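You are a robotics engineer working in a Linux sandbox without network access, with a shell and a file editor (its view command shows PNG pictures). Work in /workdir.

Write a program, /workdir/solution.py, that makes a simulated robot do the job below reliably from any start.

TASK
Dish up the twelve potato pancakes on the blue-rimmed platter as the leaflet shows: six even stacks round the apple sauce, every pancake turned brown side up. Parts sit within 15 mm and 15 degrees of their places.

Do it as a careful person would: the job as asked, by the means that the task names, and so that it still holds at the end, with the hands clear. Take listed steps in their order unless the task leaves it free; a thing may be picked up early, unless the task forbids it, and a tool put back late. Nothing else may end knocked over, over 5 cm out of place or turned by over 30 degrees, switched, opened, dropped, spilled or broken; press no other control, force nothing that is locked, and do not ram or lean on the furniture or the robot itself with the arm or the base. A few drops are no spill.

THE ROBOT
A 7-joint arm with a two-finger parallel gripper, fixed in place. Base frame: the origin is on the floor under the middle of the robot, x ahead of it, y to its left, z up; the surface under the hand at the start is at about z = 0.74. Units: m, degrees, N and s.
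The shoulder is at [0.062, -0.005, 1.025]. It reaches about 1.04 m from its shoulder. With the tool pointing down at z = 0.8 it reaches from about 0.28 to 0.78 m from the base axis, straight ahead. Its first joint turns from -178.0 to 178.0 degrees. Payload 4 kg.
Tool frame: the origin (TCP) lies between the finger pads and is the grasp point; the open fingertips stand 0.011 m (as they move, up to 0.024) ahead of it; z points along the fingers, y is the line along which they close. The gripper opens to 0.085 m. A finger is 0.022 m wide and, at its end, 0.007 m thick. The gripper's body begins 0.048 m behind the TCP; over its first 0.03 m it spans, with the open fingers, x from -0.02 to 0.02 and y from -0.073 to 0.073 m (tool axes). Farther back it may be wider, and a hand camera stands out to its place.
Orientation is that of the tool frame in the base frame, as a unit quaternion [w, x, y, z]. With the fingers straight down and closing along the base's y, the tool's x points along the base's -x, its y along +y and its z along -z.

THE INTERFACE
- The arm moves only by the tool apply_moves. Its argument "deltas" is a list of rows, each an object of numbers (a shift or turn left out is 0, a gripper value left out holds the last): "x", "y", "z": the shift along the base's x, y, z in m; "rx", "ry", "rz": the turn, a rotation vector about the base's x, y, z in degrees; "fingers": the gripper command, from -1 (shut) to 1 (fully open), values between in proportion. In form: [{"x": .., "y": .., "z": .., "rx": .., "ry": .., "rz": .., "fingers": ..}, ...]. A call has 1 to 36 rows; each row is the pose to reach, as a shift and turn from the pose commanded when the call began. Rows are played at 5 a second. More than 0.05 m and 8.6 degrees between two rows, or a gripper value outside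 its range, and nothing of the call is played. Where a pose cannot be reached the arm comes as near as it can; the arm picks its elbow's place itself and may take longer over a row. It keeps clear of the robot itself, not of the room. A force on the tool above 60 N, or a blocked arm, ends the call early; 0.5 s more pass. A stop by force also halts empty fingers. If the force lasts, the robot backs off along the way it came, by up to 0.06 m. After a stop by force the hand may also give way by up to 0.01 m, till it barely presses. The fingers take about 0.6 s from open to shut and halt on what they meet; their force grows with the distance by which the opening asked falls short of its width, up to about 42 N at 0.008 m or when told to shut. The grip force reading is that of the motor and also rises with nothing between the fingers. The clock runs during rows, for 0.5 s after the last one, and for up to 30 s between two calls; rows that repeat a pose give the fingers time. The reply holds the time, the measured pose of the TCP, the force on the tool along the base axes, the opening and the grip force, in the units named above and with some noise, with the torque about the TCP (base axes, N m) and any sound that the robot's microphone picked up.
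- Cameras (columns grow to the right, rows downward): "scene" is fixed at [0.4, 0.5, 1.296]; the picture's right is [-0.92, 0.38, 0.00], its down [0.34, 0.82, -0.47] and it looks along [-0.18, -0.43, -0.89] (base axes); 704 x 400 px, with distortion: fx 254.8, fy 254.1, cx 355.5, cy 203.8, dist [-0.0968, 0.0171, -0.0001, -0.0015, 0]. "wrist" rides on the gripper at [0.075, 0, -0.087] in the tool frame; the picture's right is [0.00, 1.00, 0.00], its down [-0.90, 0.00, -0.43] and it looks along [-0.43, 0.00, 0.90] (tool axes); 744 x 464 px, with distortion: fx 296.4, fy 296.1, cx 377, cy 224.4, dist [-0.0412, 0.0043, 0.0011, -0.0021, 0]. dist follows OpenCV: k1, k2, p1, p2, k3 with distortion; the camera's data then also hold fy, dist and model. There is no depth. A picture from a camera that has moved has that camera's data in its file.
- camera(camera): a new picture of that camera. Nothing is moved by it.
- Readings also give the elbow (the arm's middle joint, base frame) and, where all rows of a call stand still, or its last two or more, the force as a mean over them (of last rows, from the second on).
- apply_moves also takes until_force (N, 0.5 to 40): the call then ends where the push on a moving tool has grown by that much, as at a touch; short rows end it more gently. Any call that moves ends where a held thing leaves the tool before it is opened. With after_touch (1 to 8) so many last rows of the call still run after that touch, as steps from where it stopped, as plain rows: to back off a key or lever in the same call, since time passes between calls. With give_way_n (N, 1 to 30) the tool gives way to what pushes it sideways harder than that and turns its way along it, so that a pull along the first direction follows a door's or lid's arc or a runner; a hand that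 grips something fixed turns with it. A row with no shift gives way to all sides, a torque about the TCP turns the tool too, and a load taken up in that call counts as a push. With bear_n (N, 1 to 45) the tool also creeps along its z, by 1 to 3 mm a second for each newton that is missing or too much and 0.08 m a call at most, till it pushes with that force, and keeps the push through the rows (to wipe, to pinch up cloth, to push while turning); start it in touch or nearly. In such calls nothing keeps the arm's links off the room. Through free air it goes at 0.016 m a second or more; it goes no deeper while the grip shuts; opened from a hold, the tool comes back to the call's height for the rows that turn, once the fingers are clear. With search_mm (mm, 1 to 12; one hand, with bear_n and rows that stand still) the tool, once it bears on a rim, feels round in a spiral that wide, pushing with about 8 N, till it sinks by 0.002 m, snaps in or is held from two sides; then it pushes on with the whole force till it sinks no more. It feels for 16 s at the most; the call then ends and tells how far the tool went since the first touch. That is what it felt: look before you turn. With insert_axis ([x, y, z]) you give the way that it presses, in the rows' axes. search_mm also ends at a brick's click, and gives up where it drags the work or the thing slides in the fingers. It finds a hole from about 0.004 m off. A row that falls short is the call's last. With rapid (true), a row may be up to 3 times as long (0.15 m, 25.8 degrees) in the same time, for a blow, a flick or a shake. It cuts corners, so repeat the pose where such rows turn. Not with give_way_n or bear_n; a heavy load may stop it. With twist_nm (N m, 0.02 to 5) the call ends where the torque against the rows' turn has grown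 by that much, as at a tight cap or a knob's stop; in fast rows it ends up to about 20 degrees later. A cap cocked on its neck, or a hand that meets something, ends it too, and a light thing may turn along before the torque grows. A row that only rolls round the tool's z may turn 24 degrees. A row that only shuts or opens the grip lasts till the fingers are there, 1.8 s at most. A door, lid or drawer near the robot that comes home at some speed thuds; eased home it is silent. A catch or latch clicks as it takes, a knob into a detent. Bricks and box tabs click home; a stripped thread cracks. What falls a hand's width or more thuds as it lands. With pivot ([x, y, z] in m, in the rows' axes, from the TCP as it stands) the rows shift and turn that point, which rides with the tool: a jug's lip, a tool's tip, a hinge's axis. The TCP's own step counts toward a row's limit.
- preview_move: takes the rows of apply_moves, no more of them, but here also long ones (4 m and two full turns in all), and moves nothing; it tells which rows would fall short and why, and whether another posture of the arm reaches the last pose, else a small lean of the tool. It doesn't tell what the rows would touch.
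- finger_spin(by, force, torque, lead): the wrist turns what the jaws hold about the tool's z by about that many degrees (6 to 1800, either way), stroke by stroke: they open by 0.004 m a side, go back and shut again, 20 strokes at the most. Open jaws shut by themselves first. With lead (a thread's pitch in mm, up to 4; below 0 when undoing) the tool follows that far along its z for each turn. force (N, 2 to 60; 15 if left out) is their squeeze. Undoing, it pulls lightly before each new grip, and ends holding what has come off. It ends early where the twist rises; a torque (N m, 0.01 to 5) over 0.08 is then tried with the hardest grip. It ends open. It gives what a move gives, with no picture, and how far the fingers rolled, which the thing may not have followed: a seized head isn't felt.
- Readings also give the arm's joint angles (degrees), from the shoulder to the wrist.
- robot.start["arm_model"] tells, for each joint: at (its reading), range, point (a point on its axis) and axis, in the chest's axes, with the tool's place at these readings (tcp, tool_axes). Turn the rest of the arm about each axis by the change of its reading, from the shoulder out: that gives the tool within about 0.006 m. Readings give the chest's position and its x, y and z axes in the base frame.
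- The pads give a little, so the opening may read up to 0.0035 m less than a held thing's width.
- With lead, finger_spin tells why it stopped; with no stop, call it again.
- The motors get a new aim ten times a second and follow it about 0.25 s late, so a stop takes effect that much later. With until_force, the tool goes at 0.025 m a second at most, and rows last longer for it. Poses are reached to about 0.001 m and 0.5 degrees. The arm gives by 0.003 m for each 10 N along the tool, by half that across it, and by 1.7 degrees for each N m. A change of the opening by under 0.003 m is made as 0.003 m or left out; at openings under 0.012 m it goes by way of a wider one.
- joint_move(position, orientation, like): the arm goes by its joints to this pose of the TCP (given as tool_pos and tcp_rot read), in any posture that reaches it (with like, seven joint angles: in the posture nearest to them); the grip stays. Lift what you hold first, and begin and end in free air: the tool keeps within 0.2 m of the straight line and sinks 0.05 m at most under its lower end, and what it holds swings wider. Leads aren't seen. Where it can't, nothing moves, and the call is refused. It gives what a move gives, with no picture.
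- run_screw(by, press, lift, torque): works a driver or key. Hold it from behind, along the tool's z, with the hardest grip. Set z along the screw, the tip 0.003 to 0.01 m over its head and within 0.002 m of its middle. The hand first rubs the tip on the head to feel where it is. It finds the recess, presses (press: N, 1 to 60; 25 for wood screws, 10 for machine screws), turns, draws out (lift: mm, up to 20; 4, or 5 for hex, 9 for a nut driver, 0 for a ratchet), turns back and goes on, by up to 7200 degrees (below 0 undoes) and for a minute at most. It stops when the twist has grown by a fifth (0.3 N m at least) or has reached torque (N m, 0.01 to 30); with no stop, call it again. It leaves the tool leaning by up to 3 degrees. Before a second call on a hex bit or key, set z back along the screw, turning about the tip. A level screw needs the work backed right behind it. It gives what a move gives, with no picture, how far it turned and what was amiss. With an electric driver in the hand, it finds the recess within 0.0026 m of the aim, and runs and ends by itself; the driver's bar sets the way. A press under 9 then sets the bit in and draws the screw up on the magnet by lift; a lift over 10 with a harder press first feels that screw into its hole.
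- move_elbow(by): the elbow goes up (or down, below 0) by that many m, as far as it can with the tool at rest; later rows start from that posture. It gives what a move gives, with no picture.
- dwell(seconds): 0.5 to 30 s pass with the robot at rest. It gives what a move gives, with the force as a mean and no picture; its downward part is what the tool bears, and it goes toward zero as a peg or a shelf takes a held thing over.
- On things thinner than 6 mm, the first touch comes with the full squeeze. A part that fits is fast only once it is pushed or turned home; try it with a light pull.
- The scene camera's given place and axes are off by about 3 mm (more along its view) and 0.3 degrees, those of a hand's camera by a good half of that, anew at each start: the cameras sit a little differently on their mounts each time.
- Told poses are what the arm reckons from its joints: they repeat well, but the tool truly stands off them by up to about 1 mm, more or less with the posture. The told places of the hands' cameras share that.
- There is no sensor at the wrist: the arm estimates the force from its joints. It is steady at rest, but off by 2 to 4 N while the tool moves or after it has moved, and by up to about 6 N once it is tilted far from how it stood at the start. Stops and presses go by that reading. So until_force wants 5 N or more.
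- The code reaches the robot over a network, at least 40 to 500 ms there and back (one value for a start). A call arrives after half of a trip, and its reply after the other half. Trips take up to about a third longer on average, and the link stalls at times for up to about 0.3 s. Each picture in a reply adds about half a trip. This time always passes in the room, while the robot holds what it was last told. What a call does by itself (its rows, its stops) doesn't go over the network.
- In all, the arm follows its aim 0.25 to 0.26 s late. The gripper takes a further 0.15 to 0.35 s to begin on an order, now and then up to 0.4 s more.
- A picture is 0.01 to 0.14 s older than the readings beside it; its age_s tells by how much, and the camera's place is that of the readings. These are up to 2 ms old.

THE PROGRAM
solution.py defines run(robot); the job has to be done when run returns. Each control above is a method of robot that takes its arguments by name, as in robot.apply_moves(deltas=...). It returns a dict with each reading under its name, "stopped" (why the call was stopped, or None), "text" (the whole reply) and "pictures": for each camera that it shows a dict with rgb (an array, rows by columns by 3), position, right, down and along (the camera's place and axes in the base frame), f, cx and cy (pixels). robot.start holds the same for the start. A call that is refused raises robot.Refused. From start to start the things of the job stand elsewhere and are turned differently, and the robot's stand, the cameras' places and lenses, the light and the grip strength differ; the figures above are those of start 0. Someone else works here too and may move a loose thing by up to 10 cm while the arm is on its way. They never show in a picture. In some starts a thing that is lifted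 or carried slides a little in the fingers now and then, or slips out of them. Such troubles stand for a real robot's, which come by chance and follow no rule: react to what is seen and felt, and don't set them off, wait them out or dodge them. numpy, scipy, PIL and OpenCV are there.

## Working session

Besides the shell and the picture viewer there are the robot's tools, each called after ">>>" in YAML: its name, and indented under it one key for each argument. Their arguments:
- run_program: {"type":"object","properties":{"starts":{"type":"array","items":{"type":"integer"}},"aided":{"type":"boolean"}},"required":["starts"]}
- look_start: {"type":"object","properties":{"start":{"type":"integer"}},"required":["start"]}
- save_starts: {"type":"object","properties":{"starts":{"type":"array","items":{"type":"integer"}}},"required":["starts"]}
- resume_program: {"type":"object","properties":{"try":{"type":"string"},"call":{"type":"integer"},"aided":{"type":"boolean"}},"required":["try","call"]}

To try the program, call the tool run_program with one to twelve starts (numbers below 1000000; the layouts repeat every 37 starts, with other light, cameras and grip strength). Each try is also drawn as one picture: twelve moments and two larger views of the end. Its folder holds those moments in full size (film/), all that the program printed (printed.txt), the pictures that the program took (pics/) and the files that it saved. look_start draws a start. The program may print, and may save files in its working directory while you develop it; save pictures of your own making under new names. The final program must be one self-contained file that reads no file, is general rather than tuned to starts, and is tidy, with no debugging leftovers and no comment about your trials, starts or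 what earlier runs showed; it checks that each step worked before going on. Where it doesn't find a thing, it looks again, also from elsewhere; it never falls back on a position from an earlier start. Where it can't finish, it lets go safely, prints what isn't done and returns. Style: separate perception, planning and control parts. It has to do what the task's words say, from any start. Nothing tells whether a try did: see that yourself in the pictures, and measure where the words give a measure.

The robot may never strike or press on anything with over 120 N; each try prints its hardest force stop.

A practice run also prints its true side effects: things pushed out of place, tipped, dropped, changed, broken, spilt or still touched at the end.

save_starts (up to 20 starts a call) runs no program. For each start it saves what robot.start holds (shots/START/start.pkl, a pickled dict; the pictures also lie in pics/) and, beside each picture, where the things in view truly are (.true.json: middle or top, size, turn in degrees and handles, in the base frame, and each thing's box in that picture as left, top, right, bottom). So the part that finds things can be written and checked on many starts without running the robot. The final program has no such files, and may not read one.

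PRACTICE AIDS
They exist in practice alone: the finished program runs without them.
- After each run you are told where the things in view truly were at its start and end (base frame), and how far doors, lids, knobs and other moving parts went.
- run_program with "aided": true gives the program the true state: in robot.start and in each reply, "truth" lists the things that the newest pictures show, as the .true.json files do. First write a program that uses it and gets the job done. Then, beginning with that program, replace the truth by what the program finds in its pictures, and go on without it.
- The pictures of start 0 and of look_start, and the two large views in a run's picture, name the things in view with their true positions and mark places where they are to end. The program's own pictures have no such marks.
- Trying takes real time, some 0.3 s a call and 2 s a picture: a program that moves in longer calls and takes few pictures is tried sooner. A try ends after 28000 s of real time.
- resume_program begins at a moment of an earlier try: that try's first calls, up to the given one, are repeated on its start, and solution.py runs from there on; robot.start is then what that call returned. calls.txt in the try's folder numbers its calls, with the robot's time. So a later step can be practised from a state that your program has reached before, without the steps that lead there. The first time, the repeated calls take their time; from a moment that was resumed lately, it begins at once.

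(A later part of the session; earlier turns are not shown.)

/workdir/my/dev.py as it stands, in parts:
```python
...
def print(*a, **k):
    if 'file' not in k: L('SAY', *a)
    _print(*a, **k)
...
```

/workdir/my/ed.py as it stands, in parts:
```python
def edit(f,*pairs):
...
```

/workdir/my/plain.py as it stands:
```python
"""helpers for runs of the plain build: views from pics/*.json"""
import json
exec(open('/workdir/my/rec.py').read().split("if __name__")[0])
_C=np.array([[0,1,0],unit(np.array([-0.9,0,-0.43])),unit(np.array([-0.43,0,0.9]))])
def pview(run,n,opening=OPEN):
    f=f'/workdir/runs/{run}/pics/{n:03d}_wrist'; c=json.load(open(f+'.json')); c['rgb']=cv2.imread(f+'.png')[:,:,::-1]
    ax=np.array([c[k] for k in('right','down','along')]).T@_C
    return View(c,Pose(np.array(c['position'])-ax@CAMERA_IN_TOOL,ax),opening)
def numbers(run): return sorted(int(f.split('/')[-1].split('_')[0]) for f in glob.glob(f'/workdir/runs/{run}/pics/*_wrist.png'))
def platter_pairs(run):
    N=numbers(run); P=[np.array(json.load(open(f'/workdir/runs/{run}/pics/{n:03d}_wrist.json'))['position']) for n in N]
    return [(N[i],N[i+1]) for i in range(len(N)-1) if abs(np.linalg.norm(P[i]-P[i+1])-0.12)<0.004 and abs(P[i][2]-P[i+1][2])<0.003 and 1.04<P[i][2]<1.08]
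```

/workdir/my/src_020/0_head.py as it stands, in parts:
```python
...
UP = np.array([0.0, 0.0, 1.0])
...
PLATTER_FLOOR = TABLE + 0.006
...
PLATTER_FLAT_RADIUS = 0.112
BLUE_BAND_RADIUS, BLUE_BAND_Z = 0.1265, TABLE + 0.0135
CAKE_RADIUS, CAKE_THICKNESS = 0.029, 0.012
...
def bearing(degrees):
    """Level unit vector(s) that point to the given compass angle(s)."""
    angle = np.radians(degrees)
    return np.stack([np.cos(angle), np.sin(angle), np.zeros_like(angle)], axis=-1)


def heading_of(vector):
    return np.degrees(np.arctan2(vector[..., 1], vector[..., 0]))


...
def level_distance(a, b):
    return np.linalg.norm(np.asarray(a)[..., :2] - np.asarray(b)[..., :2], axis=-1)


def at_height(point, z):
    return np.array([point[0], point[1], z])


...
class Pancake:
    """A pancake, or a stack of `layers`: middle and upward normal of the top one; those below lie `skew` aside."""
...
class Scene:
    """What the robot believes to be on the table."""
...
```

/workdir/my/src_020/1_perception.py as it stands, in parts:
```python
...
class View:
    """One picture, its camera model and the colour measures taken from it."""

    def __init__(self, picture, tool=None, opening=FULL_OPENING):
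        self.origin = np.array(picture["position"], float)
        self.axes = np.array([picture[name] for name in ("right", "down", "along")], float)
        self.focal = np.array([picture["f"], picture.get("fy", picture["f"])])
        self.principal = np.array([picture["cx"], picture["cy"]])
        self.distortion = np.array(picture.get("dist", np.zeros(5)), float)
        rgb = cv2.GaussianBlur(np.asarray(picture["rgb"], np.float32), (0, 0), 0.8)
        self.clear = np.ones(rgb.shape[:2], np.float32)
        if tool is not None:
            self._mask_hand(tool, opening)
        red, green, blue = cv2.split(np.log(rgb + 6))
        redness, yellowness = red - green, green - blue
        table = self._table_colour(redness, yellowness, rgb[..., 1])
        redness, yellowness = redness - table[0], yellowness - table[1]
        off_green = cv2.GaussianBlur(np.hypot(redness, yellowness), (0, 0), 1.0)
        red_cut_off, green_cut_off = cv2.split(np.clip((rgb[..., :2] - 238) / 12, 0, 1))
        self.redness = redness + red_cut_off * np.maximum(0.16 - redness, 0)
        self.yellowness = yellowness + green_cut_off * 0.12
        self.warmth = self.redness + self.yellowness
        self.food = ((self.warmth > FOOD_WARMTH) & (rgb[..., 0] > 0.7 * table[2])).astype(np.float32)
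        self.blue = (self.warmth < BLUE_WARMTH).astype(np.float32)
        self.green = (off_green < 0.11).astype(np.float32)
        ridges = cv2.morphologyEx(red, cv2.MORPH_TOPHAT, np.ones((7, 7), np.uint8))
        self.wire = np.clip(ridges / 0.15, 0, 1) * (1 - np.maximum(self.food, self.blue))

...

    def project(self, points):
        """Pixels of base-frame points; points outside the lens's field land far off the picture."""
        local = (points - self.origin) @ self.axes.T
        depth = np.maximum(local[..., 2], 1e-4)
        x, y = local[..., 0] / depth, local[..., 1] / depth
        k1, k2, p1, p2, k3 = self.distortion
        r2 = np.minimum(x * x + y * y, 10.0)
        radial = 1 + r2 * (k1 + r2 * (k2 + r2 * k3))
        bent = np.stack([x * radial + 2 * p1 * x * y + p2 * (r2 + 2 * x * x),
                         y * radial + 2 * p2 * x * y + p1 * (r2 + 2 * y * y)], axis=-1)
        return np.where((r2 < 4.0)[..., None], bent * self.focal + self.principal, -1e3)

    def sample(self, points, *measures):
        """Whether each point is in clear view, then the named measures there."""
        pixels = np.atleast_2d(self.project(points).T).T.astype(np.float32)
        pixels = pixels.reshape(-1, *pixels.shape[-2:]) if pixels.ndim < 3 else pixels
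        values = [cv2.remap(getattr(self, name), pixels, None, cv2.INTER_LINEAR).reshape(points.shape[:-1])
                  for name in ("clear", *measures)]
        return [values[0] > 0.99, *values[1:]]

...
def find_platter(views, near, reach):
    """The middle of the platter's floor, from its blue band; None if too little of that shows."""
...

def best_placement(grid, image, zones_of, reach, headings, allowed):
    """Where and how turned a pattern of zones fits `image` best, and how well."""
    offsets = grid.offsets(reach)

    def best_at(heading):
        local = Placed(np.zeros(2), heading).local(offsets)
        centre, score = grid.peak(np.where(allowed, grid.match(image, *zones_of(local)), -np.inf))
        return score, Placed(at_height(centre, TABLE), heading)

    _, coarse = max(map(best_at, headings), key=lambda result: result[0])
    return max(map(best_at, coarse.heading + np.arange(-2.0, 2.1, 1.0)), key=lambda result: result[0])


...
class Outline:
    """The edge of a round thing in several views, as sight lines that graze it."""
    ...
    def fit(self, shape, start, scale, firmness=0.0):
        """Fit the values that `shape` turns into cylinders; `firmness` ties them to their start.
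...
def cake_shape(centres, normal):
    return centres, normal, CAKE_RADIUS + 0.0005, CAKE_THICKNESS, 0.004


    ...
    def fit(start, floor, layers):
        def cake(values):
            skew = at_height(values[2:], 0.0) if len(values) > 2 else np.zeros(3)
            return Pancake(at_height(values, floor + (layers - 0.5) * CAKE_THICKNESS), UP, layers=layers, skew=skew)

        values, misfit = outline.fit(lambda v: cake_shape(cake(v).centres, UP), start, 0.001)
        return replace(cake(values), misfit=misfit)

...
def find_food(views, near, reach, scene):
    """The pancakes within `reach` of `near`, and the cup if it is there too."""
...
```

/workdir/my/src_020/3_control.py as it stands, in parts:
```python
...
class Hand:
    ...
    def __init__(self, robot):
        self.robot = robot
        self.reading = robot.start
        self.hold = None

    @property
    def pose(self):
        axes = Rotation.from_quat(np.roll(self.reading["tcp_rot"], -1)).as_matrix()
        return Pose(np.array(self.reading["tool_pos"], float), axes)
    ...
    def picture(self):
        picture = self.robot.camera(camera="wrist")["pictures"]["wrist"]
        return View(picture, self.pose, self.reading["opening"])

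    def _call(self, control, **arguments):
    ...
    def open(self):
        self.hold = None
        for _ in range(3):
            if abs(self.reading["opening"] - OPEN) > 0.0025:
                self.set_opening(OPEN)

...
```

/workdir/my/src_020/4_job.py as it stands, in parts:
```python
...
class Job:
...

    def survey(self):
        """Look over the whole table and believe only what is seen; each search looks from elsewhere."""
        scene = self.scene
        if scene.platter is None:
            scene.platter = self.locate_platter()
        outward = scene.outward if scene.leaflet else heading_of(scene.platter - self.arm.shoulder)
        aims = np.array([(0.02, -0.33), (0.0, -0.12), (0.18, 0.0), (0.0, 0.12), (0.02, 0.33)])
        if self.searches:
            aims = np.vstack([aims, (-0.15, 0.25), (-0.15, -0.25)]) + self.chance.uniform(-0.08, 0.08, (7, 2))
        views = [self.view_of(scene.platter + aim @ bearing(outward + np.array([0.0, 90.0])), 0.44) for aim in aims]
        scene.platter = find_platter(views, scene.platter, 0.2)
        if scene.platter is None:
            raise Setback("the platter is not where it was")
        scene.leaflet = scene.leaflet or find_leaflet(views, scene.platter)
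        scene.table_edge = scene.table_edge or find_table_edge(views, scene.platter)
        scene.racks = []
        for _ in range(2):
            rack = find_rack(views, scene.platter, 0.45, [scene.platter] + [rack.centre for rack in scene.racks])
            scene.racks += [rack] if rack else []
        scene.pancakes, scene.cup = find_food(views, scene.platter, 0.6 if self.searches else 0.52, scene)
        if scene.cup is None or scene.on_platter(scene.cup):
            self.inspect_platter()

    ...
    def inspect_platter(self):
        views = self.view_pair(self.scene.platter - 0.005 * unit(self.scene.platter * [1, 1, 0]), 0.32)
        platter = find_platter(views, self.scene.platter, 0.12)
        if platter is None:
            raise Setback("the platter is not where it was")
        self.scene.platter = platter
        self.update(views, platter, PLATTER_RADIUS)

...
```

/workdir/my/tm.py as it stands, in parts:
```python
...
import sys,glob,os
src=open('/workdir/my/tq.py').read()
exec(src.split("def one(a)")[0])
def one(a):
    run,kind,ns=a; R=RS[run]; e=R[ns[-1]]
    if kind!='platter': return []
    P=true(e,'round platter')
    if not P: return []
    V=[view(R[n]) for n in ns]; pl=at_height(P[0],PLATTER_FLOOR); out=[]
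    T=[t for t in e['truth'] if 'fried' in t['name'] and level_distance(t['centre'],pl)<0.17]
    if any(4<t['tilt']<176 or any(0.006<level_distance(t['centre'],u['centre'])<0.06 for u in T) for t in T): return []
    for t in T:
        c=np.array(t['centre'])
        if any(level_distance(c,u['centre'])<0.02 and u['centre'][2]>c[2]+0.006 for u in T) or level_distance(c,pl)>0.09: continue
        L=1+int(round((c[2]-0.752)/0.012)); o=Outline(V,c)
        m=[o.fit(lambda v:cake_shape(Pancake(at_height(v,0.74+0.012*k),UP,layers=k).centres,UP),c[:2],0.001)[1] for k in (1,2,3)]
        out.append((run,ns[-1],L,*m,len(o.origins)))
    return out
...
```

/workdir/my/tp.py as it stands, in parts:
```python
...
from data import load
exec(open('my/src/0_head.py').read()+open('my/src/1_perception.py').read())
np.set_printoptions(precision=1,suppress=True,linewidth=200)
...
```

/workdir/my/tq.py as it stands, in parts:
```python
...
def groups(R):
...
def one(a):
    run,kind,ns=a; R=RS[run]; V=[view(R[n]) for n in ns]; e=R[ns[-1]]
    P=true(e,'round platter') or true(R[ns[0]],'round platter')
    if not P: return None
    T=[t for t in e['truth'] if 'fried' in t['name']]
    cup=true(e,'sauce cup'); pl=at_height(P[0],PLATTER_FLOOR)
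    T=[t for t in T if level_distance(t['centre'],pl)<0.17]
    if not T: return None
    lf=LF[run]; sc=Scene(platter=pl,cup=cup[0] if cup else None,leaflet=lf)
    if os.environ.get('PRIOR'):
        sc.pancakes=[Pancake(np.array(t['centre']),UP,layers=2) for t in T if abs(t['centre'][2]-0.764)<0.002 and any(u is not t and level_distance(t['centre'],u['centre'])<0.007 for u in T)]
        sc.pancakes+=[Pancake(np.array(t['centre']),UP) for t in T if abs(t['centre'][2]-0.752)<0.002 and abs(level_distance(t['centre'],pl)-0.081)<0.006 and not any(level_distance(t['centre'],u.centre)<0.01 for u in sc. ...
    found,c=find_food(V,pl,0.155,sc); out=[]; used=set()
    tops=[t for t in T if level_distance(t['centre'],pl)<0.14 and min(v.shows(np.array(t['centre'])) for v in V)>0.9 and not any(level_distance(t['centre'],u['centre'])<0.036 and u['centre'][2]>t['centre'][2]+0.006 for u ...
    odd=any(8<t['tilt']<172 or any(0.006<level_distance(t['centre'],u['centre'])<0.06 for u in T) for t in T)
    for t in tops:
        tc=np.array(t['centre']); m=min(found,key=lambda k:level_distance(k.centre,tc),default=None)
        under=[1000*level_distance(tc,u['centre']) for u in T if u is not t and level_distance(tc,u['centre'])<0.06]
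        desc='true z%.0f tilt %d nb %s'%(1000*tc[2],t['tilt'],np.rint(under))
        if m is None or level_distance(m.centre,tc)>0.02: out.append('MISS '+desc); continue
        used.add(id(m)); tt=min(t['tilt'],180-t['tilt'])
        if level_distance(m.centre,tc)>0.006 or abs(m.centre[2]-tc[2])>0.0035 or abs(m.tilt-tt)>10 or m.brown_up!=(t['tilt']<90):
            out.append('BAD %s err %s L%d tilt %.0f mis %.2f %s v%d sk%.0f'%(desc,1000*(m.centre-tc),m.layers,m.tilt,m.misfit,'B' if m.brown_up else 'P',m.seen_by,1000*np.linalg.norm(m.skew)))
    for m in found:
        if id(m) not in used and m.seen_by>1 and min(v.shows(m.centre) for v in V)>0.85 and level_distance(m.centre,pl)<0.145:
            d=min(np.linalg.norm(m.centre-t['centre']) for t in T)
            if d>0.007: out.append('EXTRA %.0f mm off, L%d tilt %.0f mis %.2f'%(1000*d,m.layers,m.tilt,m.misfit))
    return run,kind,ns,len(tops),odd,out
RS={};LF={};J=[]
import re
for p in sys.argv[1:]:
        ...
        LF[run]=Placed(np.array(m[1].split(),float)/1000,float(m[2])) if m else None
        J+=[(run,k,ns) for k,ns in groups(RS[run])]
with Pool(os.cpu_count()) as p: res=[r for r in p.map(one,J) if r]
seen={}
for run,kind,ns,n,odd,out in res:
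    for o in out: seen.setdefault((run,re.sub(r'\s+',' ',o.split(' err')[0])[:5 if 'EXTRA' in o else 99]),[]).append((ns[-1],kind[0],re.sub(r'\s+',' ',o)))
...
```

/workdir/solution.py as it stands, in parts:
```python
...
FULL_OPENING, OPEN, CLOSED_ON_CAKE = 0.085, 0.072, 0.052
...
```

```bash
cd /workdir; cat > my/t58.py <<'EOF'
exec(open('/workdir/my/plain.py').read())
run='021_start58'
PP=platter_pairs(run); print(PP)
a,b=PP[-1]
ims=[cv2.imread(f'/workdir/runs/{run}/pics/{n:03d}_wrist.png') for n in (PP[-3]+PP[-1])]
V=[pview(run,n) for n in (PP[-3]+PP[-1])]
pl=find_platter(V[:2],[0.5,0],0.4); print(pl)
out=[]
for im,v in zip(ims,V):
    c=v.project(pl).astype(int)
    crop=im[max(c[1]-135,0):c[1]+135,max(c[0]-135,0):c[0]+135]
    out.append(cv2.resize(crop,(675,675),interpolation=cv2.INTER_CUBIC))
cv2.imwrite('/workdir/my/m.png',np.vstack([np.hstack(out[:2]),np.hstack(out[2:])]))
EOF
python3 my/t58.py
```

```text
[(39, 42), (68, 70), (96, 98), (122, 124), (151, 153), (179, 181), (208, 210), (256, 258), (279, 281), (323, 326), (369, 371), (418, 420), (462, 464), (480, 482), (499, 501), (518, 520), (536, 538)]
[0.4 0.3 0.7]
```

View /workdir/my/m.png

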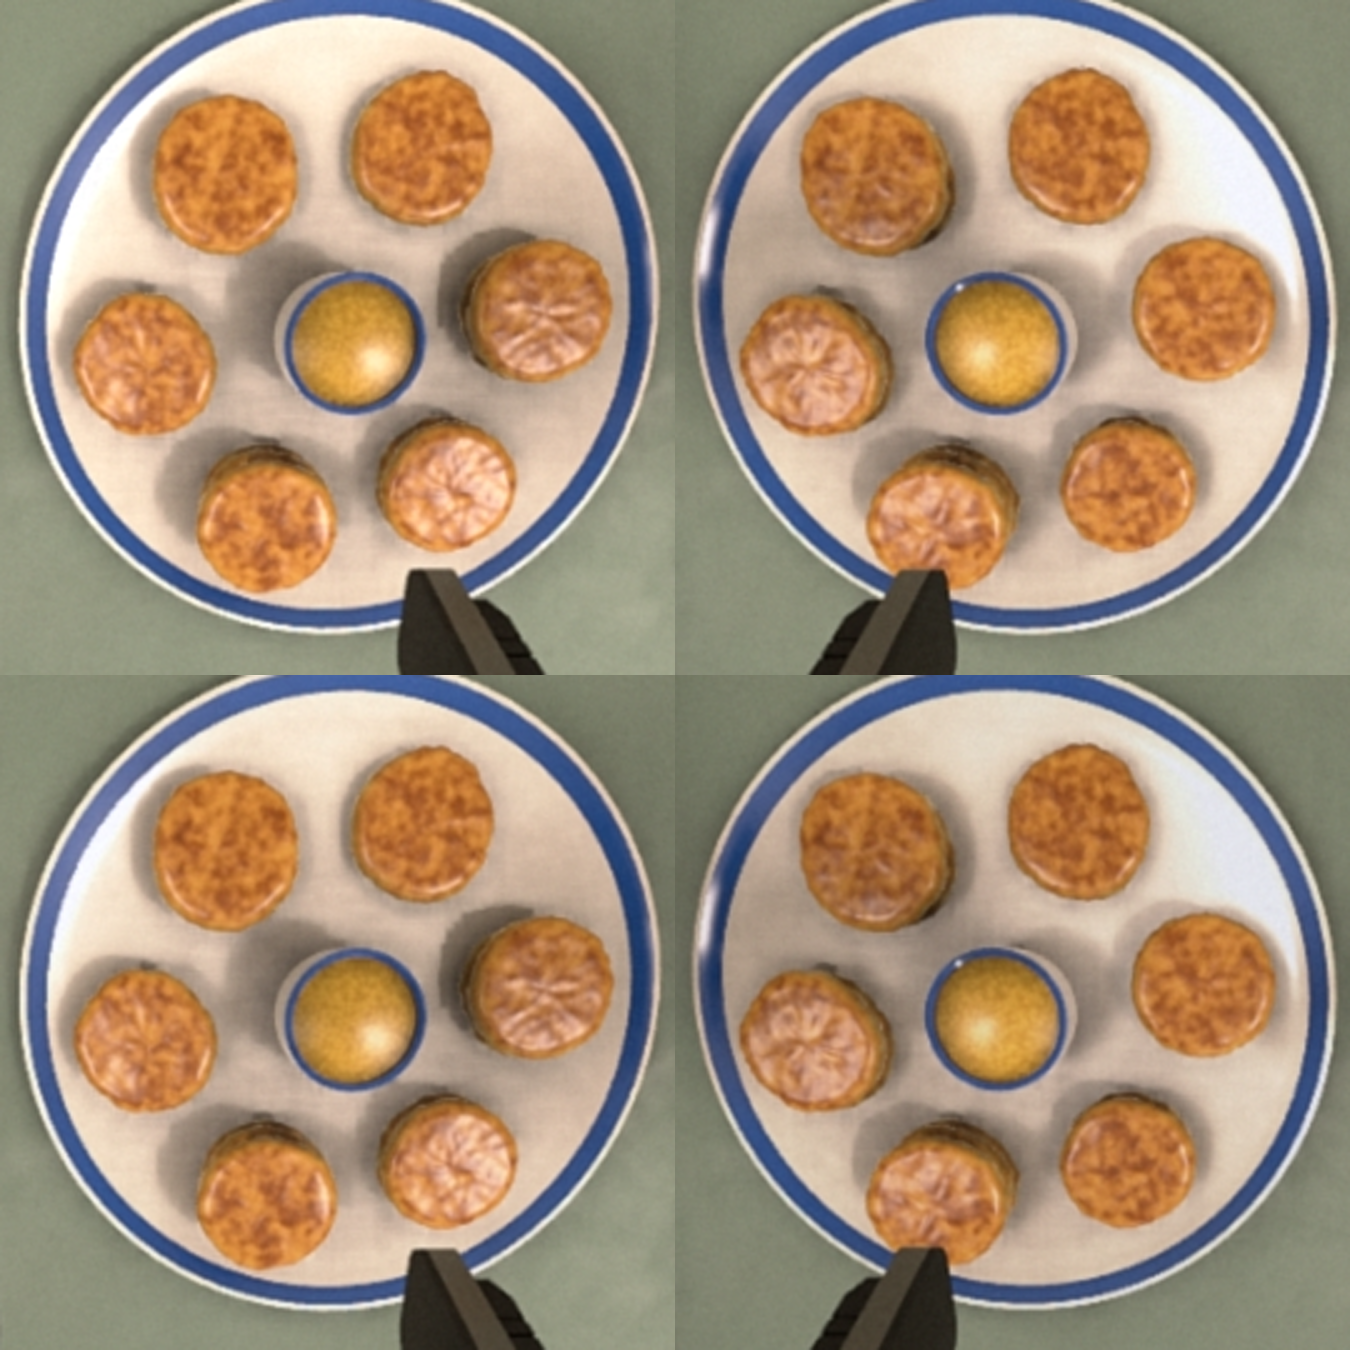

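```bash
cd /workdir; cat > my/th.py <<'EOF'
"""height bias per run: blue band fitted in 3-D, and free-height fits of stacks"""
import os
os.environ['OMP_NUM_THREADS']=os.environ['OPENBLAS_NUM_THREADS']='1'
exec(open('/workdir/my/plain.py').read())
from multiprocessing import Pool
np.set_printoptions(precision=1,suppress=True,linewidth=200)
def band(V,pl):
    """middle of the band along spokes, as sight lines; fit centre, z (radius known) and z, radius (both free)"""
    O,D=[],[]
    radii=BLUE_BAND_RADIUS+np.arange(-0.012,0.0121,0.0005)
    for v in V:
        pts=at_height(pl,BLUE_BAND_Z)+radii[None,:,None]*bearing(np.arange(0,360,3))[:,None]
        clear,w=v.sample(pts,'warmth'); ok=clear.all(1)
        base=np.minimum(np.median(w[:,:6],1),np.median(w[:,-6:],1))[:,None]; mn=w.min(1)[:,None]
        wt=np.clip((base+mn)/2-w,0,None); ok&=(mn[:,0]<-0.45)
        p=(wt[...,None]*pts).sum(1)[ok]/wt.sum(1)[ok,None]
        O+= [v.origin]*len(p); D+=list(p-v.origin)
    O,D=np.array(O),np.array(D)
    def res(x,free):
        p=O+D*((x[2]-O[:,2])/D[:,2])[:,None]
        return 1000*(level_distance(p,x[:2])-(x[3] if free else BLUE_BAND_RADIUS))
    a=least_squares(res,np.r_[pl[:2],BLUE_BAND_Z],x_scale=0.001,args=(0,),loss='soft_l1').x
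    b=least_squares(res,np.r_[pl[:2],BLUE_BAND_Z,BLUE_BAND_RADIUS],x_scale=0.001,args=(1,),loss='soft_l1').x
    return 1000*np.array([a[2]-BLUE_BAND_Z,b[2]-BLUE_BAND_Z,b[3]-BLUE_BAND_RADIUS])
def one(run):
    PP=platter_pairs(run)
    if len(PP)<8: return None
    rows=[];B=[]
    for pair in PP[1:]:
        V=[pview(run,n) for n in pair]; pl=find_platter(V,[0.5,0.0],0.45)
        if pl is None: continue
        B.append(band(V,pl))
    found,c=find_food(V,pl,0.135,Scene(platter=pl))
    zs=[]
    for k in sorted(found,key=lambda k:heading_of(k.centre-pl)):
        o=Outline(V,k.centre)
        v,m=o.fit(lambda v:cake_shape(Pancake(v,UP,layers=2).centres,UP),k.centre,0.001)
        zs.append(1000*(v[2]-0.764))
    return f'{run} band z(r known), z, r: {np.median(B,0)} sd {np.std(B,0)} stacks {np.array(zs)}'
runs=[d.split('/')[-1] for p in sys.argv[1:] for d in sorted(glob.glob('/workdir/runs/'+p))]
with Pool(os.cpu_count()) as p:
    for r in p.map(one,runs):
        if r: print(r)
EOF
nproc; time python3 my/th.py '021*'
```

```text
2
021_start37 band z(r known), z, r: [5.  1.  1.8] sd [0.1 0.4 0.1] stacks [1.1 2.9 2.2 2.3 0.7 1. ]
021_start42 band z(r known), z, r: [6.9 2.4 2. ] sd [0.1 0.5 0.2] stacks [4.5 2.7 4.5 3.  5.2 1.7]
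021_start51 band z(r known), z, r: [ 0.5 -3.8  1.9] sd [0.1 0.5 0.2] stacks [-3.8 -2.8 -2.5 -2.4 -2.7 -3. ]
021_start52 band z(r known), z, r: [5.3 0.4 2.2] sd [0.2 0.6 0.2] stacks [-0.1  0.8  0.9  0.2  1.9  2.2]
021_start58 band z(r known), z, r: [-0.7 -5.4  2.1] sd [0.1 0.5 0.2] stacks [  2.9  -4.5  -4.1 -14.4  -4.3  -5. ]
021_start60 band z(r known), z, r: [ 2.9 -1.4  1.9] sd [0.1 0.4 0.2] stacks [-2.4 -1.2 -0.8 -1.7 -1.4  0.2]
real	0m9.819s
user	0m16.454s
sys	0m1.171s
```

```bash
cd /workdir; cat > my/tc.py <<'EOF'
"""camera error from the band: survey views against inspection pairs, against the stacks"""
import os
os.environ['OMP_NUM_THREADS']=os.environ['OPENBLAS_NUM_THREADS']='1'
exec(open('/workdir/my/plain.py').read())
cv2.setNumThreads(1)
from multiprocessing import Pool
np.set_printoptions(precision=1,suppress=True,linewidth=200)
RB=0.1285
def cam_err(views, platter):
    radii = RB + np.arange(-0.012, 0.0121, 0.0005)
    ring = at_height(platter, BLUE_BAND_Z) + radii[:, None, None] * bearing(np.arange(0, 360, 3))
    middles, drifts = [], []
    for view in views:
        clear, blue = view.sample(ring, "blue")
        found = clear.all(axis=0) & (blue.sum(axis=0) > 8)
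        middle = np.sum(blue[..., None] * ring, axis=0)[found] / blue.sum(axis=0)[found, None]
        sight = middle - view.origin
        middles.append(middle)
        drifts.append(view.axes[2] - sight * view.axes[2, 2] / sight[:, 2:])
    middles, drifts = np.vstack(middles), np.vstack(drifts)
    fit = least_squares(lambda v: 1000 * (level_distance(middles + v[2] * drifts, v[:2]) - RB), [*platter[:2], 0.0], x_scale=0.001, loss="soft_l1")
    return 1000*fit.x[2], len(middles), np.std(fit.fun)
def one(run):
    PP=platter_pairs(run)
    if len(PP)<10: return None
    N=numbers(run); S=[pview(run,n) for n in N[1:6]]; p0=find_platter(S,[0.5,0.0],0.45)
    s=cam_err(S,p0) if p0 is not None else None
    B=[]
    for pair in PP[1::4]+PP[-1:]:
        V=[pview(run,n) for n in pair]; pl=find_platter(V,[0.5,0.0],0.45)
        if pl is None: continue
        B.append(cam_err(V,pl))
    if pl is None: return None
    found,c=find_food(V,pl,0.135,Scene(platter=pl))
    zs=[]
    for k in sorted(found,key=lambda k:heading_of(k.centre-pl)):
        o=Outline(V,k.centre)
        v,m=o.fit(lambda v:cake_shape(Pancake(v,UP,layers=2).centres,UP),k.centre,0.001)
        zs.append(1000*(v[2]-0.764))
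    return run,s,np.median(B,0),np.std(B,0)[0],np.median(zs)
runs=[d.split('/')[-1] for p in sys.argv[1:] for d in sorted(glob.glob('/workdir/runs/'+p))]
with Pool(os.cpu_count()) as p: res=[r for r in p.map(one,runs) if r and r[1]]
for r in res: print('%-12s survey %s pair %s sd %.1f stacks %.1f'%(r[0],np.array(r[1]),r[2],r[3],r[4]))
A=np.array([(r[1][0],r[2][0],r[4]) for r in res]); print('mean',A.mean(0),'sd',A.std(0),'survey-pair',np.std(A[:,0]-A[:,1]),'stack-pair',np.std(A[:,2]-A[:,1]),'stack-survey',np.std(A[:,2]-A[:,0]))
EOF
time python3 my/tc.py '01[1-8]*' '021*'
```

```text
011_start1   survey [ -1.  360.    0.7] pair [ -1.2 220.    0.3] sd 0.1 stacks -0.5
011_start2   survey [  0.3 372.    0.8] pair [ -0.2 219.    0.3] sd 0.1 stacks 0.5
011_start22  survey [  1.4 366.    0.6] pair [  1.9 220.    0.3] sd 0.1 stacks 2.4
011_start3   survey [  2.4 365.    0.5] pair [  2.  218.5   0.2] sd 0.1 stacks 3.2
011_start32  survey [  0.1 369.    0.4] pair [ -0.  220.    0.3] sd 0.1 stacks -0.1
011_start4   survey [  0.  359.    0.7] pair [  0.3 221.    0.3] sd 0.0 stacks 0.6
012_start10  survey [ -0.7 360.    0.3] pair [ -0.9 221.    0.3] sd 0.1 stacks -0.1
012_start11  survey [ -1.2 363.    1. ] pair [ -2.3 221.    0.4] sd 0.0 stacks -1.2
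012_start13  survey [  1.9 385.    0.8] pair [  1.8 220.    0.3] sd 0.1 stacks 2.9
012_start16  survey [  0.8 361.    1.3] pair [  1.3 219.5   0.5] sd 0.2 stacks 0.6
012_start6   survey [ -1.1 362.    1. ] pair [ -0.8 220.    0.4] sd 0.1 stacks -0.5
012_start7   survey [  1.2 378.    0.7] pair [  1.2 214.    0.4] sd 0.1 stacks 1.3
012_start8   survey [  0.6 369.    0.4] pair [  1.  217.    0.3] sd 0.2 stacks 2.2
012_start9   survey [  0.5 362.    1.5] pair [  0.5 220.    0.4] sd 0.1 stacks 0.8
014_start17  survey [  0.1 362.    0.6] pair [  0.1 220.    0.3] sd 0.1 stacks 1.9
014_start18  survey [ -0.2 354.    0.5] pair [  0.2 220.    0.3] sd 0.0 stacks 1.7
014_start20  survey [  2.2 366.    0.4] pair [  2.4 219.    0.3] sd 0.1 stacks 3.8
014_start9   survey [  0.4 361.    1.5] pair [  0.4 211.    0.4] sd 0.1 stacks -8.6
016_start25  survey [  0.2 355.    0.9] pair [ -0.4 219.5   0.4] sd 0.2 stacks -1.4
016_start27  survey [ -0.8 349.    0.4] pair [ -0.8 202.    0.3] sd 0.1 stacks -9.6
016_start28  survey [ -2.1 369.    0.7] pair [ -2.  220.    0.3] sd 0.1 stacks -0.6
016_start9   survey [  0.2 363.    1.5] pair [  0.4 220.    0.3] sd 0.2 stacks 1.8
017_start27  survey [ -0.3 351.    0.6] pair [ -0.8 220.    0.3] sd 0.1 stacks -0.7
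017_start29  survey [  4.9 376.    0.9] pair [  4.3 211.    0.3] sd 0.1 stacks -1.8
017_start30  survey [  2.2 348.    1.3] pair [  2.3 221.    0.4] sd 0.1 stacks 4.5
017_start33  survey [ -0.2 350.    0.8] pair [ -0.3 221.    0.3] sd 0.1 stacks 0.6
017_start34  survey [  1.9 370.    0.4] pair [  1.6 220.    0.3] sd 0.1 stacks 3.1
018_start12  survey [ -1.6 375.    0.6] pair [ -2.1 217.    0.4] sd 0.1 stacks -1.7
018_start19  survey [ -3.4 358.    1. ] pair [ -2.8 220.    0.3] sd 0.1 stacks -1.8
018_start24  survey [  1.  366.    0.9] pair [  0.8 220.    0.3] sd 0.0 stacks 1.0
018_start35  survey [  0.9 359.    0.4] pair [  0.6 220.    0.4] sd 0.1 stacks 0.4
018_start36  survey [ -3.9 340.    0.5] pair [ -3.8 219.    0.3] sd 0.2 stacks -3.2
018_start5   survey [ -3.2 346.    0.8] pair [ -3.2 220.    0.3] sd 0.1 stacks -1.8
021_start37  survey [  1.  345.    0.4] pair [  0.8 220.    0.3] sd 0.1 stacks 1.7
021_start42  survey [  2.1 362.    0.9] pair [  2.7 220.    0.4] sd 0.1 stacks 3.7
021_start51  survey [ -5.  368.    0.3] pair [ -4.  218.    0.3] sd 0.1 stacks -2.8
021_start52  survey [  0.  355.    0.6] pair [  0.9 217.    0.3] sd 0.1 stacks 0.9
021_start58  survey [ -5.7 355.    0.4] pair [ -5.1 220.    0.3] sd 0.1 stacks -4.4
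021_start60  survey [ -1.2 355.    0.3] pair [ -1.5 210.    0.2] sd 0.0 stacks -1.3
mean [-0.1 -0.1 -0.1] sd [2.1 2.  2.9] survey-pair 0.42503912539387584 stack-pair 2.4452993160609995 stack-survey 2.5319926033122613
real	0m36.150s
user	0m55.982s
sys	0m4.817s
```

```bash
cd /workdir; cp -r my/src my/src_021; cat > /tmp/e.py <<'EOF'
import sys; sys.path.insert(0,'my')
from ed import edit
edit('src/0_head.py',("BLUE_BAND_RADIUS, BLUE_BAND_Z = 0.1265,","BLUE_BAND_RADIUS, BLUE_BAND_Z = 0.1285,"))
edit('src/1_perception.py',
('''    def project(self, points):''','''    def advance(self, by):
        """Correct the camera's place along its view."""
        self.origin = self.origin + by * self.axes[2]

    def project(self, points):'''),
('''def best_placement(''','''def camera_error(views, platter):
    """How much farther along its view the camera sits than believed, from how large the blue band looks.

    A few millimetres matter here, since they shift all heights by a good part of a pancake's thickness.
    """
    radii = BLUE_BAND_RADIUS + np.arange(-0.012, 0.0121, 0.0005)
    ring = at_height(platter, BLUE_BAND_Z) + radii[:, None, None] * bearing(np.arange(0, 360, 3))
    errors = []
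    for view in views:
        clear, blue = view.sample(ring, "blue")
        found = clear.all(axis=0) & (blue.sum(axis=0) > 8)
        if found.mean() > 0.6:
            band = np.sum(blue[..., None] * ring, axis=0)[found] / blue.sum(axis=0)[found, None]
            sight = band - view.origin
            drift = view.axes[2] - sight * view.axes[2, 2] / sight[:, 2:]
            fit = least_squares(lambda v: 1000 * (level_distance(band + v[2] * drift, v[:2]) - BLUE_BAND_RADIUS),
                                [*platter[:2], 0.0], x_scale=0.001, loss="soft_l1")
            errors.append(fit.x[2])
    return np.median(errors) if errors else 0.0


def best_placement('''))
edit('src/3_control.py',
('''        self.hold = None

    @property
    def pose''','''        self.hold = None
        self.camera_error = 0.0

    @property
    def pose'''),
('''        return View(picture, self.pose, self.reading["opening"])
''','''        view = View(picture, self.pose, self.reading["opening"])
        view.advance(self.camera_error)
        return view
'''))
edit('src/4_job.py',
('''    def survey(self):''','''    def sight_platter(self, views, reach):
        """Find the platter again in the hand's views, and correct these and later views by its known size."""
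        platter = find_platter(views, self.scene.platter, reach)
        if platter is None:
            return None
        error = camera_error(views, platter)
        self.hand.camera_error += error
        for view in views:
            view.advance(error)
        return find_platter(views, platter, 0.02)

    def survey(self):'''),
("scene.platter = find_platter(views, scene.platter, 0.2)","scene.platter = self.sight_platter(views, 0.2)"),
("platter = find_platter(views, self.scene.platter, 0.12)","platter = self.sight_platter(views, 0.12)"))
EOF
python3 /tmp/e.py; cat my/build.sh; cp solution.py /tmp/sol_keep.py; my/build.sh
cat > my/tc2.py <<'EOF'
import os
os.environ['OMP_NUM_THREADS']=os.environ['OPENBLAS_NUM_THREADS']='1'
exec(open('/workdir/my/plain.py').read())
cv2.setNumThreads(1)
from multiprocessing import Pool
np.set_printoptions(precision=1,suppress=True,linewidth=200)
def one(run):
    PP=platter_pairs(run)
    if len(PP)<10: return None
    N=numbers(run); S=[pview(run,n) for n in N[1:6]]; p0=find_platter(S,[0.5,0.0],0.45)
    if p0 is None: return None
    s=[1000*camera_error([v],p0) for v in S]
    B=[]
    for pair in PP:
        V=[pview(run,n) for n in pair]; pl=find_platter(V,[0.5,0.0],0.45)
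        if pl is not None: B.append(1000*camera_error(V,pl))
    return run,np.array(s),1000*camera_error(S,p0),np.median(B),np.ptp(B)
runs=[d.split('/')[-1] for p in sys.argv[1:] for d in sorted(glob.glob('/workdir/runs/'+p))]
with Pool(os.cpu_count()) as p: res=[r for r in p.map(one,runs) if r]
for r in res: print('%-12s survey %s %.1f pair %.1f ptp %.1f'%r)
EOF
python3 my/tc2.py '01[6-8]*' '021*'
```

```text
#!/bin/bash
cd /workdir; cat my/src/[0-4]_*.py > my/final.py
if [ "$1" = dev ]; then cat my/final.py my/dev.py > solution.py; else cp my/final.py solution.py; fi
016_start25  survey [ 0.  -0.9  0.   0.   0. ] -0.4 pair -0.3 ptp 0.3
016_start27  survey [ 0.  -0.3  0.4 -0.7  0. ] -0.3 pair -0.8 ptp 0.4
016_start28  survey [ 0.  -1.8 -1.9 -2.3  0. ] -1.9 pair -2.0 ptp 0.4
016_start9   survey [0.  0.7 0.5 0.  0. ] 0.5 pair 0.4 ptp 0.5
017_start27  survey [ 0.  -0.4  0.5 -0.7  0. ] -0.4 pair -0.8 ptp 0.4
017_start29  survey [0.  4.3 5.1 3.9 0. ] 4.3 pair 4.2 ptp 0.5
017_start30  survey [0.  2.5 0.  1.8 0. ] 2.1 pair 2.3 ptp 0.4
017_start33  survey [ 0.  -0.6 -0.5 -1.2  0. ] -0.6 pair -0.3 ptp 0.3
017_start34  survey [0.  1.5 1.8 2.  0. ] 1.8 pair 1.6 ptp 0.4
018_start12  survey [ 0.  -1.7 -2.1 -2.6  0. ] -2.1 pair -2.1 ptp 0.4
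018_start19  survey [ 0.  -3.  -2.8 -3.   0. ] -3.0 pair -2.8 ptp 0.2
018_start24  survey [0.  0.9 0.9 0.6 0. ] 0.9 pair 0.7 ptp 0.2
018_start35  survey [0.  0.7 1.3 0.3 0. ] 0.7 pair 0.6 ptp 0.3
018_start36  survey [ 0.  -4.3  0.  -3.5  0. ] -3.9 pair -3.9 ptp 0.4
018_start5   survey [ 0.  -3.  -2.7 -3.4  0. ] -3.0 pair -3.2 ptp 0.5
021_start37  survey [0.  0.5 0.8 0.7 0. ] 0.7 pair 0.6 ptp 0.4
021_start42  survey [0.  3.8 2.4 1.8 0. ] 2.4 pair 2.7 ptp 0.4
021_start51  survey [ 0.  -4.8 -5.2 -4.2  0. ] -4.8 pair -4.0 ptp 0.4
021_start52  survey [0.  1.3 0.2 0.6 0. ] 0.6 pair 1.0 ptp 0.4
021_start58  survey [ 0.  -4.5 -5.6 -5.5  0. ] -5.5 pair -5.2 ptp 0.3
021_start60  survey [ 0.  -1.7  0.  -1.6  0. ] -1.6 pair -1.6 ptp 0.3
```

```bash
cd /workdir; python3 - <<'EOF'
s=open('my/tm.py').read()
s=s.replace("pl=at_height(P[0],PLATTER_FLOOR); out=[]","pl=at_height(P[0],PLATTER_FLOOR); out=[]\n    if not os.environ.get('RAW'):\n        d=camera_error(V,pl); [v.advance(d) for v in V]")
open('my/tm.py','w').write(s)
s=open('my/tq.py').read()
s=s.replace("    lf=LF[run]; sc=","    if not os.environ.get('RAW'): [v.advance(CE[run]) for v in V]\n    lf=LF[run]; sc=")
s=s.replace("RS={};LF={};J=[]\nimport re","RS={};LF={};J=[];CE={}\nimport re")
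s=s.replace("        J+=[(run,k,ns) for k,ns in groups(RS[run])]\nwith Pool(os.cpu_count()) as p: res=[r for r in p.map(one,J) if r]\nseen","        J+=[(run,k,ns) for k,ns in groups(RS[run])]\n        V=[view(e) for e in list(RS[run].values())[:5]]; p0=find_platter(V,[0.5,0],0.45); CE[run]=camera_error(V,p0) if p0 is not None else 0\nwith Pool(os.cpu_count()) as p: res=[r for r in p.map(one,J) if r]\nseen")
open('my/tq.py','w').write(s)
EOF
RAW=1 python3 my/tm.py '01[1-8]*'; echo; python3 my/tm.py '01[1-8]*'
cat > my/t58.py <<'EOF'
exec(open('/workdir/my/plain.py').read())
np.set_printoptions(precision=2,suppress=True,linewidth=200)
run=sys.argv[1]
for pair in platter_pairs(run)[6:]:
    V=[pview(run,n) for n in pair]; pl=find_platter(V,[0.5,0.0],0.45); d=camera_error(V,pl); [v.advance(d) for v in V]; pl=find_platter(V,pl,0.02)
    found,c=find_food(V,pl,0.135,Scene(platter=pl)); s=''
    for k in sorted(found,key=lambda k:heading_of(k.centre-pl)%360):
        o=Outline(V,k.centre)
        m=[o.fit(lambda v:cake_shape(Pancake(at_height(v,0.74+0.012*j),UP,layers=j).centres,UP),k.centre[:2],0.001)[1] for j in (1,2,3)]
        s+=' %d:L%d%s'%(heading_of(k.centre-pl)%360,k.layers,np.array(m))
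    print(pair[0],s)
EOF
python3 my/t58.py 021_start58
```

```text
208  16:L1[0.07 0.24 0.42] 75:L1[0.05 0.24 0.41] 135:L1[0.08 0.2  0.37] 194:L1[0.05 0.27 0.41] 255:L1[0.11 0.28 0.43] 316:L1[0.08 0.23 0.4 ]
256  16:L1[0.07 0.24 0.41] 75:L1[0.06 0.19 0.37] 134:L2[0.22 0.12 0.3 ] 195:L1[0.1  0.28 0.43] 255:L1[0.07 0.23 0.43] 316:L1[0.1  0.21 0.36]
279  16:L1[0.07 0.25 0.42] 75:L1[0.05 0.22 0.4 ] 134:L2[0.23 0.13 0.28] 195:L2[0.17 0.06 0.31] 255:L1[0.1  0.27 0.46] 316:L1[0.08 0.2  0.38]
323  16:L1[0.06 0.24 0.41] 76:L2[0.23 0.07 0.23] 134:L2[0.22 0.12 0.27] 195:L2[0.16 0.07 0.32] 255:L1[0.1  0.27 0.45] 316:L1[0.08 0.21 0.39]
369  16:L1[0.07 0.23 0.41] 76:L2[0.29 0.09 0.22] 134:L2[0.25 0.13 0.27] 195:L2[0.2  0.07 0.31] 255:L1[0.1  0.25 0.43] 316:L2[0.23 0.08 0.19]
418  16:L1[0.06 0.24 0.41] 76:L2[0.25 0.07 0.22] 134:L2[0.23 0.12 0.27] 195:L3[0.43 0.19 0.06] 255:L1[0.09 0.26 0.44] 316:L2[0.22 0.07 0.2 ]
462  16:L1[0.06 0.24 0.41] 76:L2[0.24 0.07 0.23] 134:L2[0.23 0.12 0.27] 194:L3[0.44 0.21 0.06] 255:L2[0.21 0.09 0.34] 316:L2[0.21 0.07 0.18]
480  16:L1[0.07 0.23 0.41] 76:L2[0.27 0.08 0.22] 134:L2[0.24 0.12 0.27] 194:L3[0.45 0.21 0.07] 255:L2[0.23 0.1  0.33] 316:L2[0.22 0.07 0.18]
499  16:L1[0.06 0.23 0.41] 76:L2[0.26 0.07 0.23] 134:L2[0.24 0.12 0.27] 195:L3[0.45 0.2  0.07] 255:L2[0.22 0.09 0.35] 316:L2[0.22 0.07 0.19]
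518  16:L1[0.07 0.23 0.41] 76:L2[0.27 0.08 0.23] 134:L2[0.23 0.12 0.27] 195:L3[0.45 0.21 0.06] 255:L2[0.22 0.09 0.33] 316:L2[0.22 0.07 0.19]
536  16:L1[0.07 0.23 0.41] 76:L2[0.24 0.07 0.23] 134:L2[0.23 0.12 0.28] 194:L3[0.45 0.21 0.06] 255:L2[0.22 0.09 0.34] 316:L2[0.22 0.08 0.2 ]Traceback (most recent call last):
  File "/workdir/my/tm.py", line 25, in <module>
    run=d.split('/')[-1]; RS[run]=load(run); J+=[(run,k,ns) for k,ns in groups(RS[run])]
                                  ~~~~^^^^^
  File "<string>", line 6, in load
FileNotFoundError: [Errno 2] No such file or directory: '/workdir/runs/013_start9/rec.pkl'
Traceback (most recent call last):
  File "/workdir/my/tm.py", line 25, in <module>
    run=d.split('/')[-1]; RS[run]=load(run); J+=[(run,k,ns) for k,ns in groups(RS[run])]
                                  ~~~~^^^^^
  File "<string>", line 6, in load
FileNotFoundError: [Errno 2] No such file or directory: '/workdir/runs/013_start9/rec.pkl'
```

```bash
cd /workdir; R="011* 012* 014* 016* 017* 018*"; set -f; RAW=1 python3 my/tm.py $R; echo; python3 my/tm.py $R; PRIOR=1 Q=1 python3 my/tq.py '011*' '012*'
```

```text
true 1 vs 2 1373 [-0.013  0.02   0.048  0.081  0.133  0.173]
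true 1 vs 3 1373 [0.161 0.189 0.206 0.265 0.305 0.333]
true 2 vs 1 721 [-0.015  0.001  0.018  0.067  0.112  0.133]
true 2 vs 3 721 [0.003 0.034 0.043 0.085 0.129 0.161]
('018_start36', 409, 2) [0.193 0.207 0.42  2.   ]
('017_start30', 224, 1) [0.123 0.111 0.284 2.   ]
('016_start9', 728, 2) [0.19  0.202 0.394 2.   ]
('016_start9', 804, 2) [0.195 0.206 0.408 2.   ]
('017_start30', 246, 1) [0.119 0.112 0.283 2.   ]
('016_start9', 677, 2) [0.199 0.203 0.372 2.   ]
('012_start9', 610, 2) [0.288 0.152 0.155 2.   ]
('018_start36', 409, 2) [0.109 0.104 0.409 2.   ]
('012_start9', 649, 2) [0.291 0.156 0.161 2.   ]
('016_start9', 772, 2) [0.207 0.201 0.417 2.   ]
('017_start30', 166, 1) [0.116 0.123 0.286 2.   ]
('017_start30', 496, 2) [0.251 0.132 0.139 2.   ]

true 1 vs 2 1373 [0.052 0.07  0.081 0.105 0.141 0.178]
true 1 vs 3 1373 [0.224 0.236 0.252 0.271 0.312 0.337]
true 2 vs 1 721 [-0.013  0.002  0.031  0.093  0.125  0.141]
true 2 vs 3 721 [0.017 0.065 0.077 0.108 0.137 0.158]
('016_start9', 728, 2) [0.188 0.201 0.394 2.   ]
('016_start9', 677, 2) [0.194 0.202 0.382 2.   ]
('016_start9', 804, 2) [0.196 0.204 0.414 2.   ]
('012_start16', 376, 2) [0.157 0.158 0.346 2.   ]
('016_start9', 772, 2) [0.206 0.202 0.418 2.   ]
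('018_start36', 409, 2) [0.199 0.189 0.331 2.   ]
('012_start9', 610, 2) [0.288 0.147 0.163 2.   ]
('012_start9', 649, 2) [0.296 0.155 0.172 2.   ]
('012_start9', 671, 2) [0.198 0.181 0.382 2.   ]
('012_start9', 649, 2) [0.197 0.169 0.33  2.   ]
('016_start25', 594, 2) [0.194 0.151 0.37  2.   ]
('012_start6', 396, 2) [0.204 0.16  0.386 2.   ]
455 pairs 0 odd 817 cakes 0 faults
```

```bash
cd /workdir; cat > /tmp/e.py <<'EOF'
import sys; sys.path.insert(0,'my')
from ed import edit
edit('src/1_perception.py',
("def __init__(self, picture, tool=None, opening=FULL_OPENING):","def __init__(self, picture, tool=None, opening=FULL_OPENING, mount_error=0.0):"),
('''for name in ("right", "down", "along")], float)
''','''for name in ("right", "down", "along")], float)
        self.advance(mount_error)
'''),
("def camera_error(views, platter):","def find_mount_error(views, platter):"))
edit('src/3_control.py',
("        self.camera_error = 0.0\n","        self.mount_error = 0.0\n"),
('''        view = View(picture, self.pose, self.reading["opening"])
        view.advance(self.camera_error)
        return view
''','''        return View(picture, self.pose, self.reading["opening"], self.mount_error)
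'''))
edit('src/4_job.py',
('''        error = camera_error(views, platter)
        self.hand.camera_error += error
''','''        error = find_mount_error(views, platter)
        self.hand.mount_error += error
'''))
EOF
python3 /tmp/e.py; sed -i 's/camera_error(/find_mount_error(/g' my/tm.py my/tq.py my/t58.py my/tc2.py; my/build.sh; diff <(cat my/src_021/[0-4]_*.py) solution.py; python3 -m pyflakes solution.py 2>&1 | head; awk 'length>120' solution.py; python3 my/t58.py 021_start58 | tail -1; md5sum solution.py
```

```text
33c33
< BLUE_BAND_RADIUS, BLUE_BAND_Z = 0.1265, TABLE + 0.0135
---
> BLUE_BAND_RADIUS, BLUE_BAND_Z = 0.1285, TABLE + 0.0135
259c259
<     def __init__(self, picture, tool=None, opening=FULL_OPENING):
---
>     def __init__(self, picture, tool=None, opening=FULL_OPENING, mount_error=0.0):
261a262
>         self.advance(mount_error)
298a300,303
>     def advance(self, by):
>         """Correct the camera's place along its view."""
>         self.origin = self.origin + by * self.axes[2]
> 
379a385,405
> def find_mount_error(views, platter):
>     """How much farther along its view the camera sits than believed, from how large the blue band looks.
> 
>     A few millimetres matter here, since they shift all heights by a good part of a pancake's thickness.
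>     """
>     radii = BLUE_BAND_RADIUS + np.arange(-0.012, 0.0121, 0.0005)
>     ring = at_height(platter, BLUE_BAND_Z) + radii[:, None, None] * bearing(np.arange(0, 360, 3))
>     errors = []
>     for view in views:
>         clear, blue = view.sample(ring, "blue")
>         found = clear.all(axis=0) & (blue.sum(axis=0) > 8)
>         if found.mean() > 0.6:
>             band = np.sum(blue[..., None] * ring, axis=0)[found] / blue.sum(axis=0)[found, None]
>             sight = band - view.origin
>             drift = view.axes[2] - sight * view.axes[2, 2] / sight[:, 2:]
>             fit = least_squares(lambda v: 1000 * (level_distance(band + v[2] * drift, v[:2]) - BLUE_BAND_RADIUS),
>                                 [*platter[:2], 0.0], x_scale=0.001, loss="soft_l1")
>             errors.append(fit.x[2])
>     return np.median(errors) if errors else 0.0
> 
> 
1123a1150
>         self.mount_error = 0.0
1136c1163
<         return View(picture, self.pose, self.reading["opening"])
---
>         return View(picture, self.pose, self.reading["opening"], self.mount_error)
1314a1342,1352
>     def sight_platter(self, views, reach):
>         """Find the platter again in the hand's views, and correct these and later views by its known size."""
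>         platter = find_platter(views, self.scene.platter, reach)
>         if platter is None:
>             return None
>         error = find_mount_error(views, platter)
>         self.hand.mount_error += error
>         for view in views:
>             view.advance(error)
>         return find_platter(views, platter, 0.02)
> 
1325c1363
<         scene.platter = find_platter(views, scene.platter, 0.2)
---
>         scene.platter = self.sight_platter(views, 0.2)
1362c1400
<         platter = find_platter(views, self.scene.platter, 0.12)
---
>         platter = self.sight_platter(views, 0.12)
python3.13: No module named pyflakes
536  16:L1[0.07 0.23 0.41] 76:L2[0.24 0.07 0.23] 134:L2[0.23 0.12 0.28] 194:L3[0.45 0.21 0.06] 255:L2[0.22 0.09 0.34] 316:L2[0.22 0.08 0.2 ]
94864be8d1cb308adf18610c52da95d6  solution.py
```

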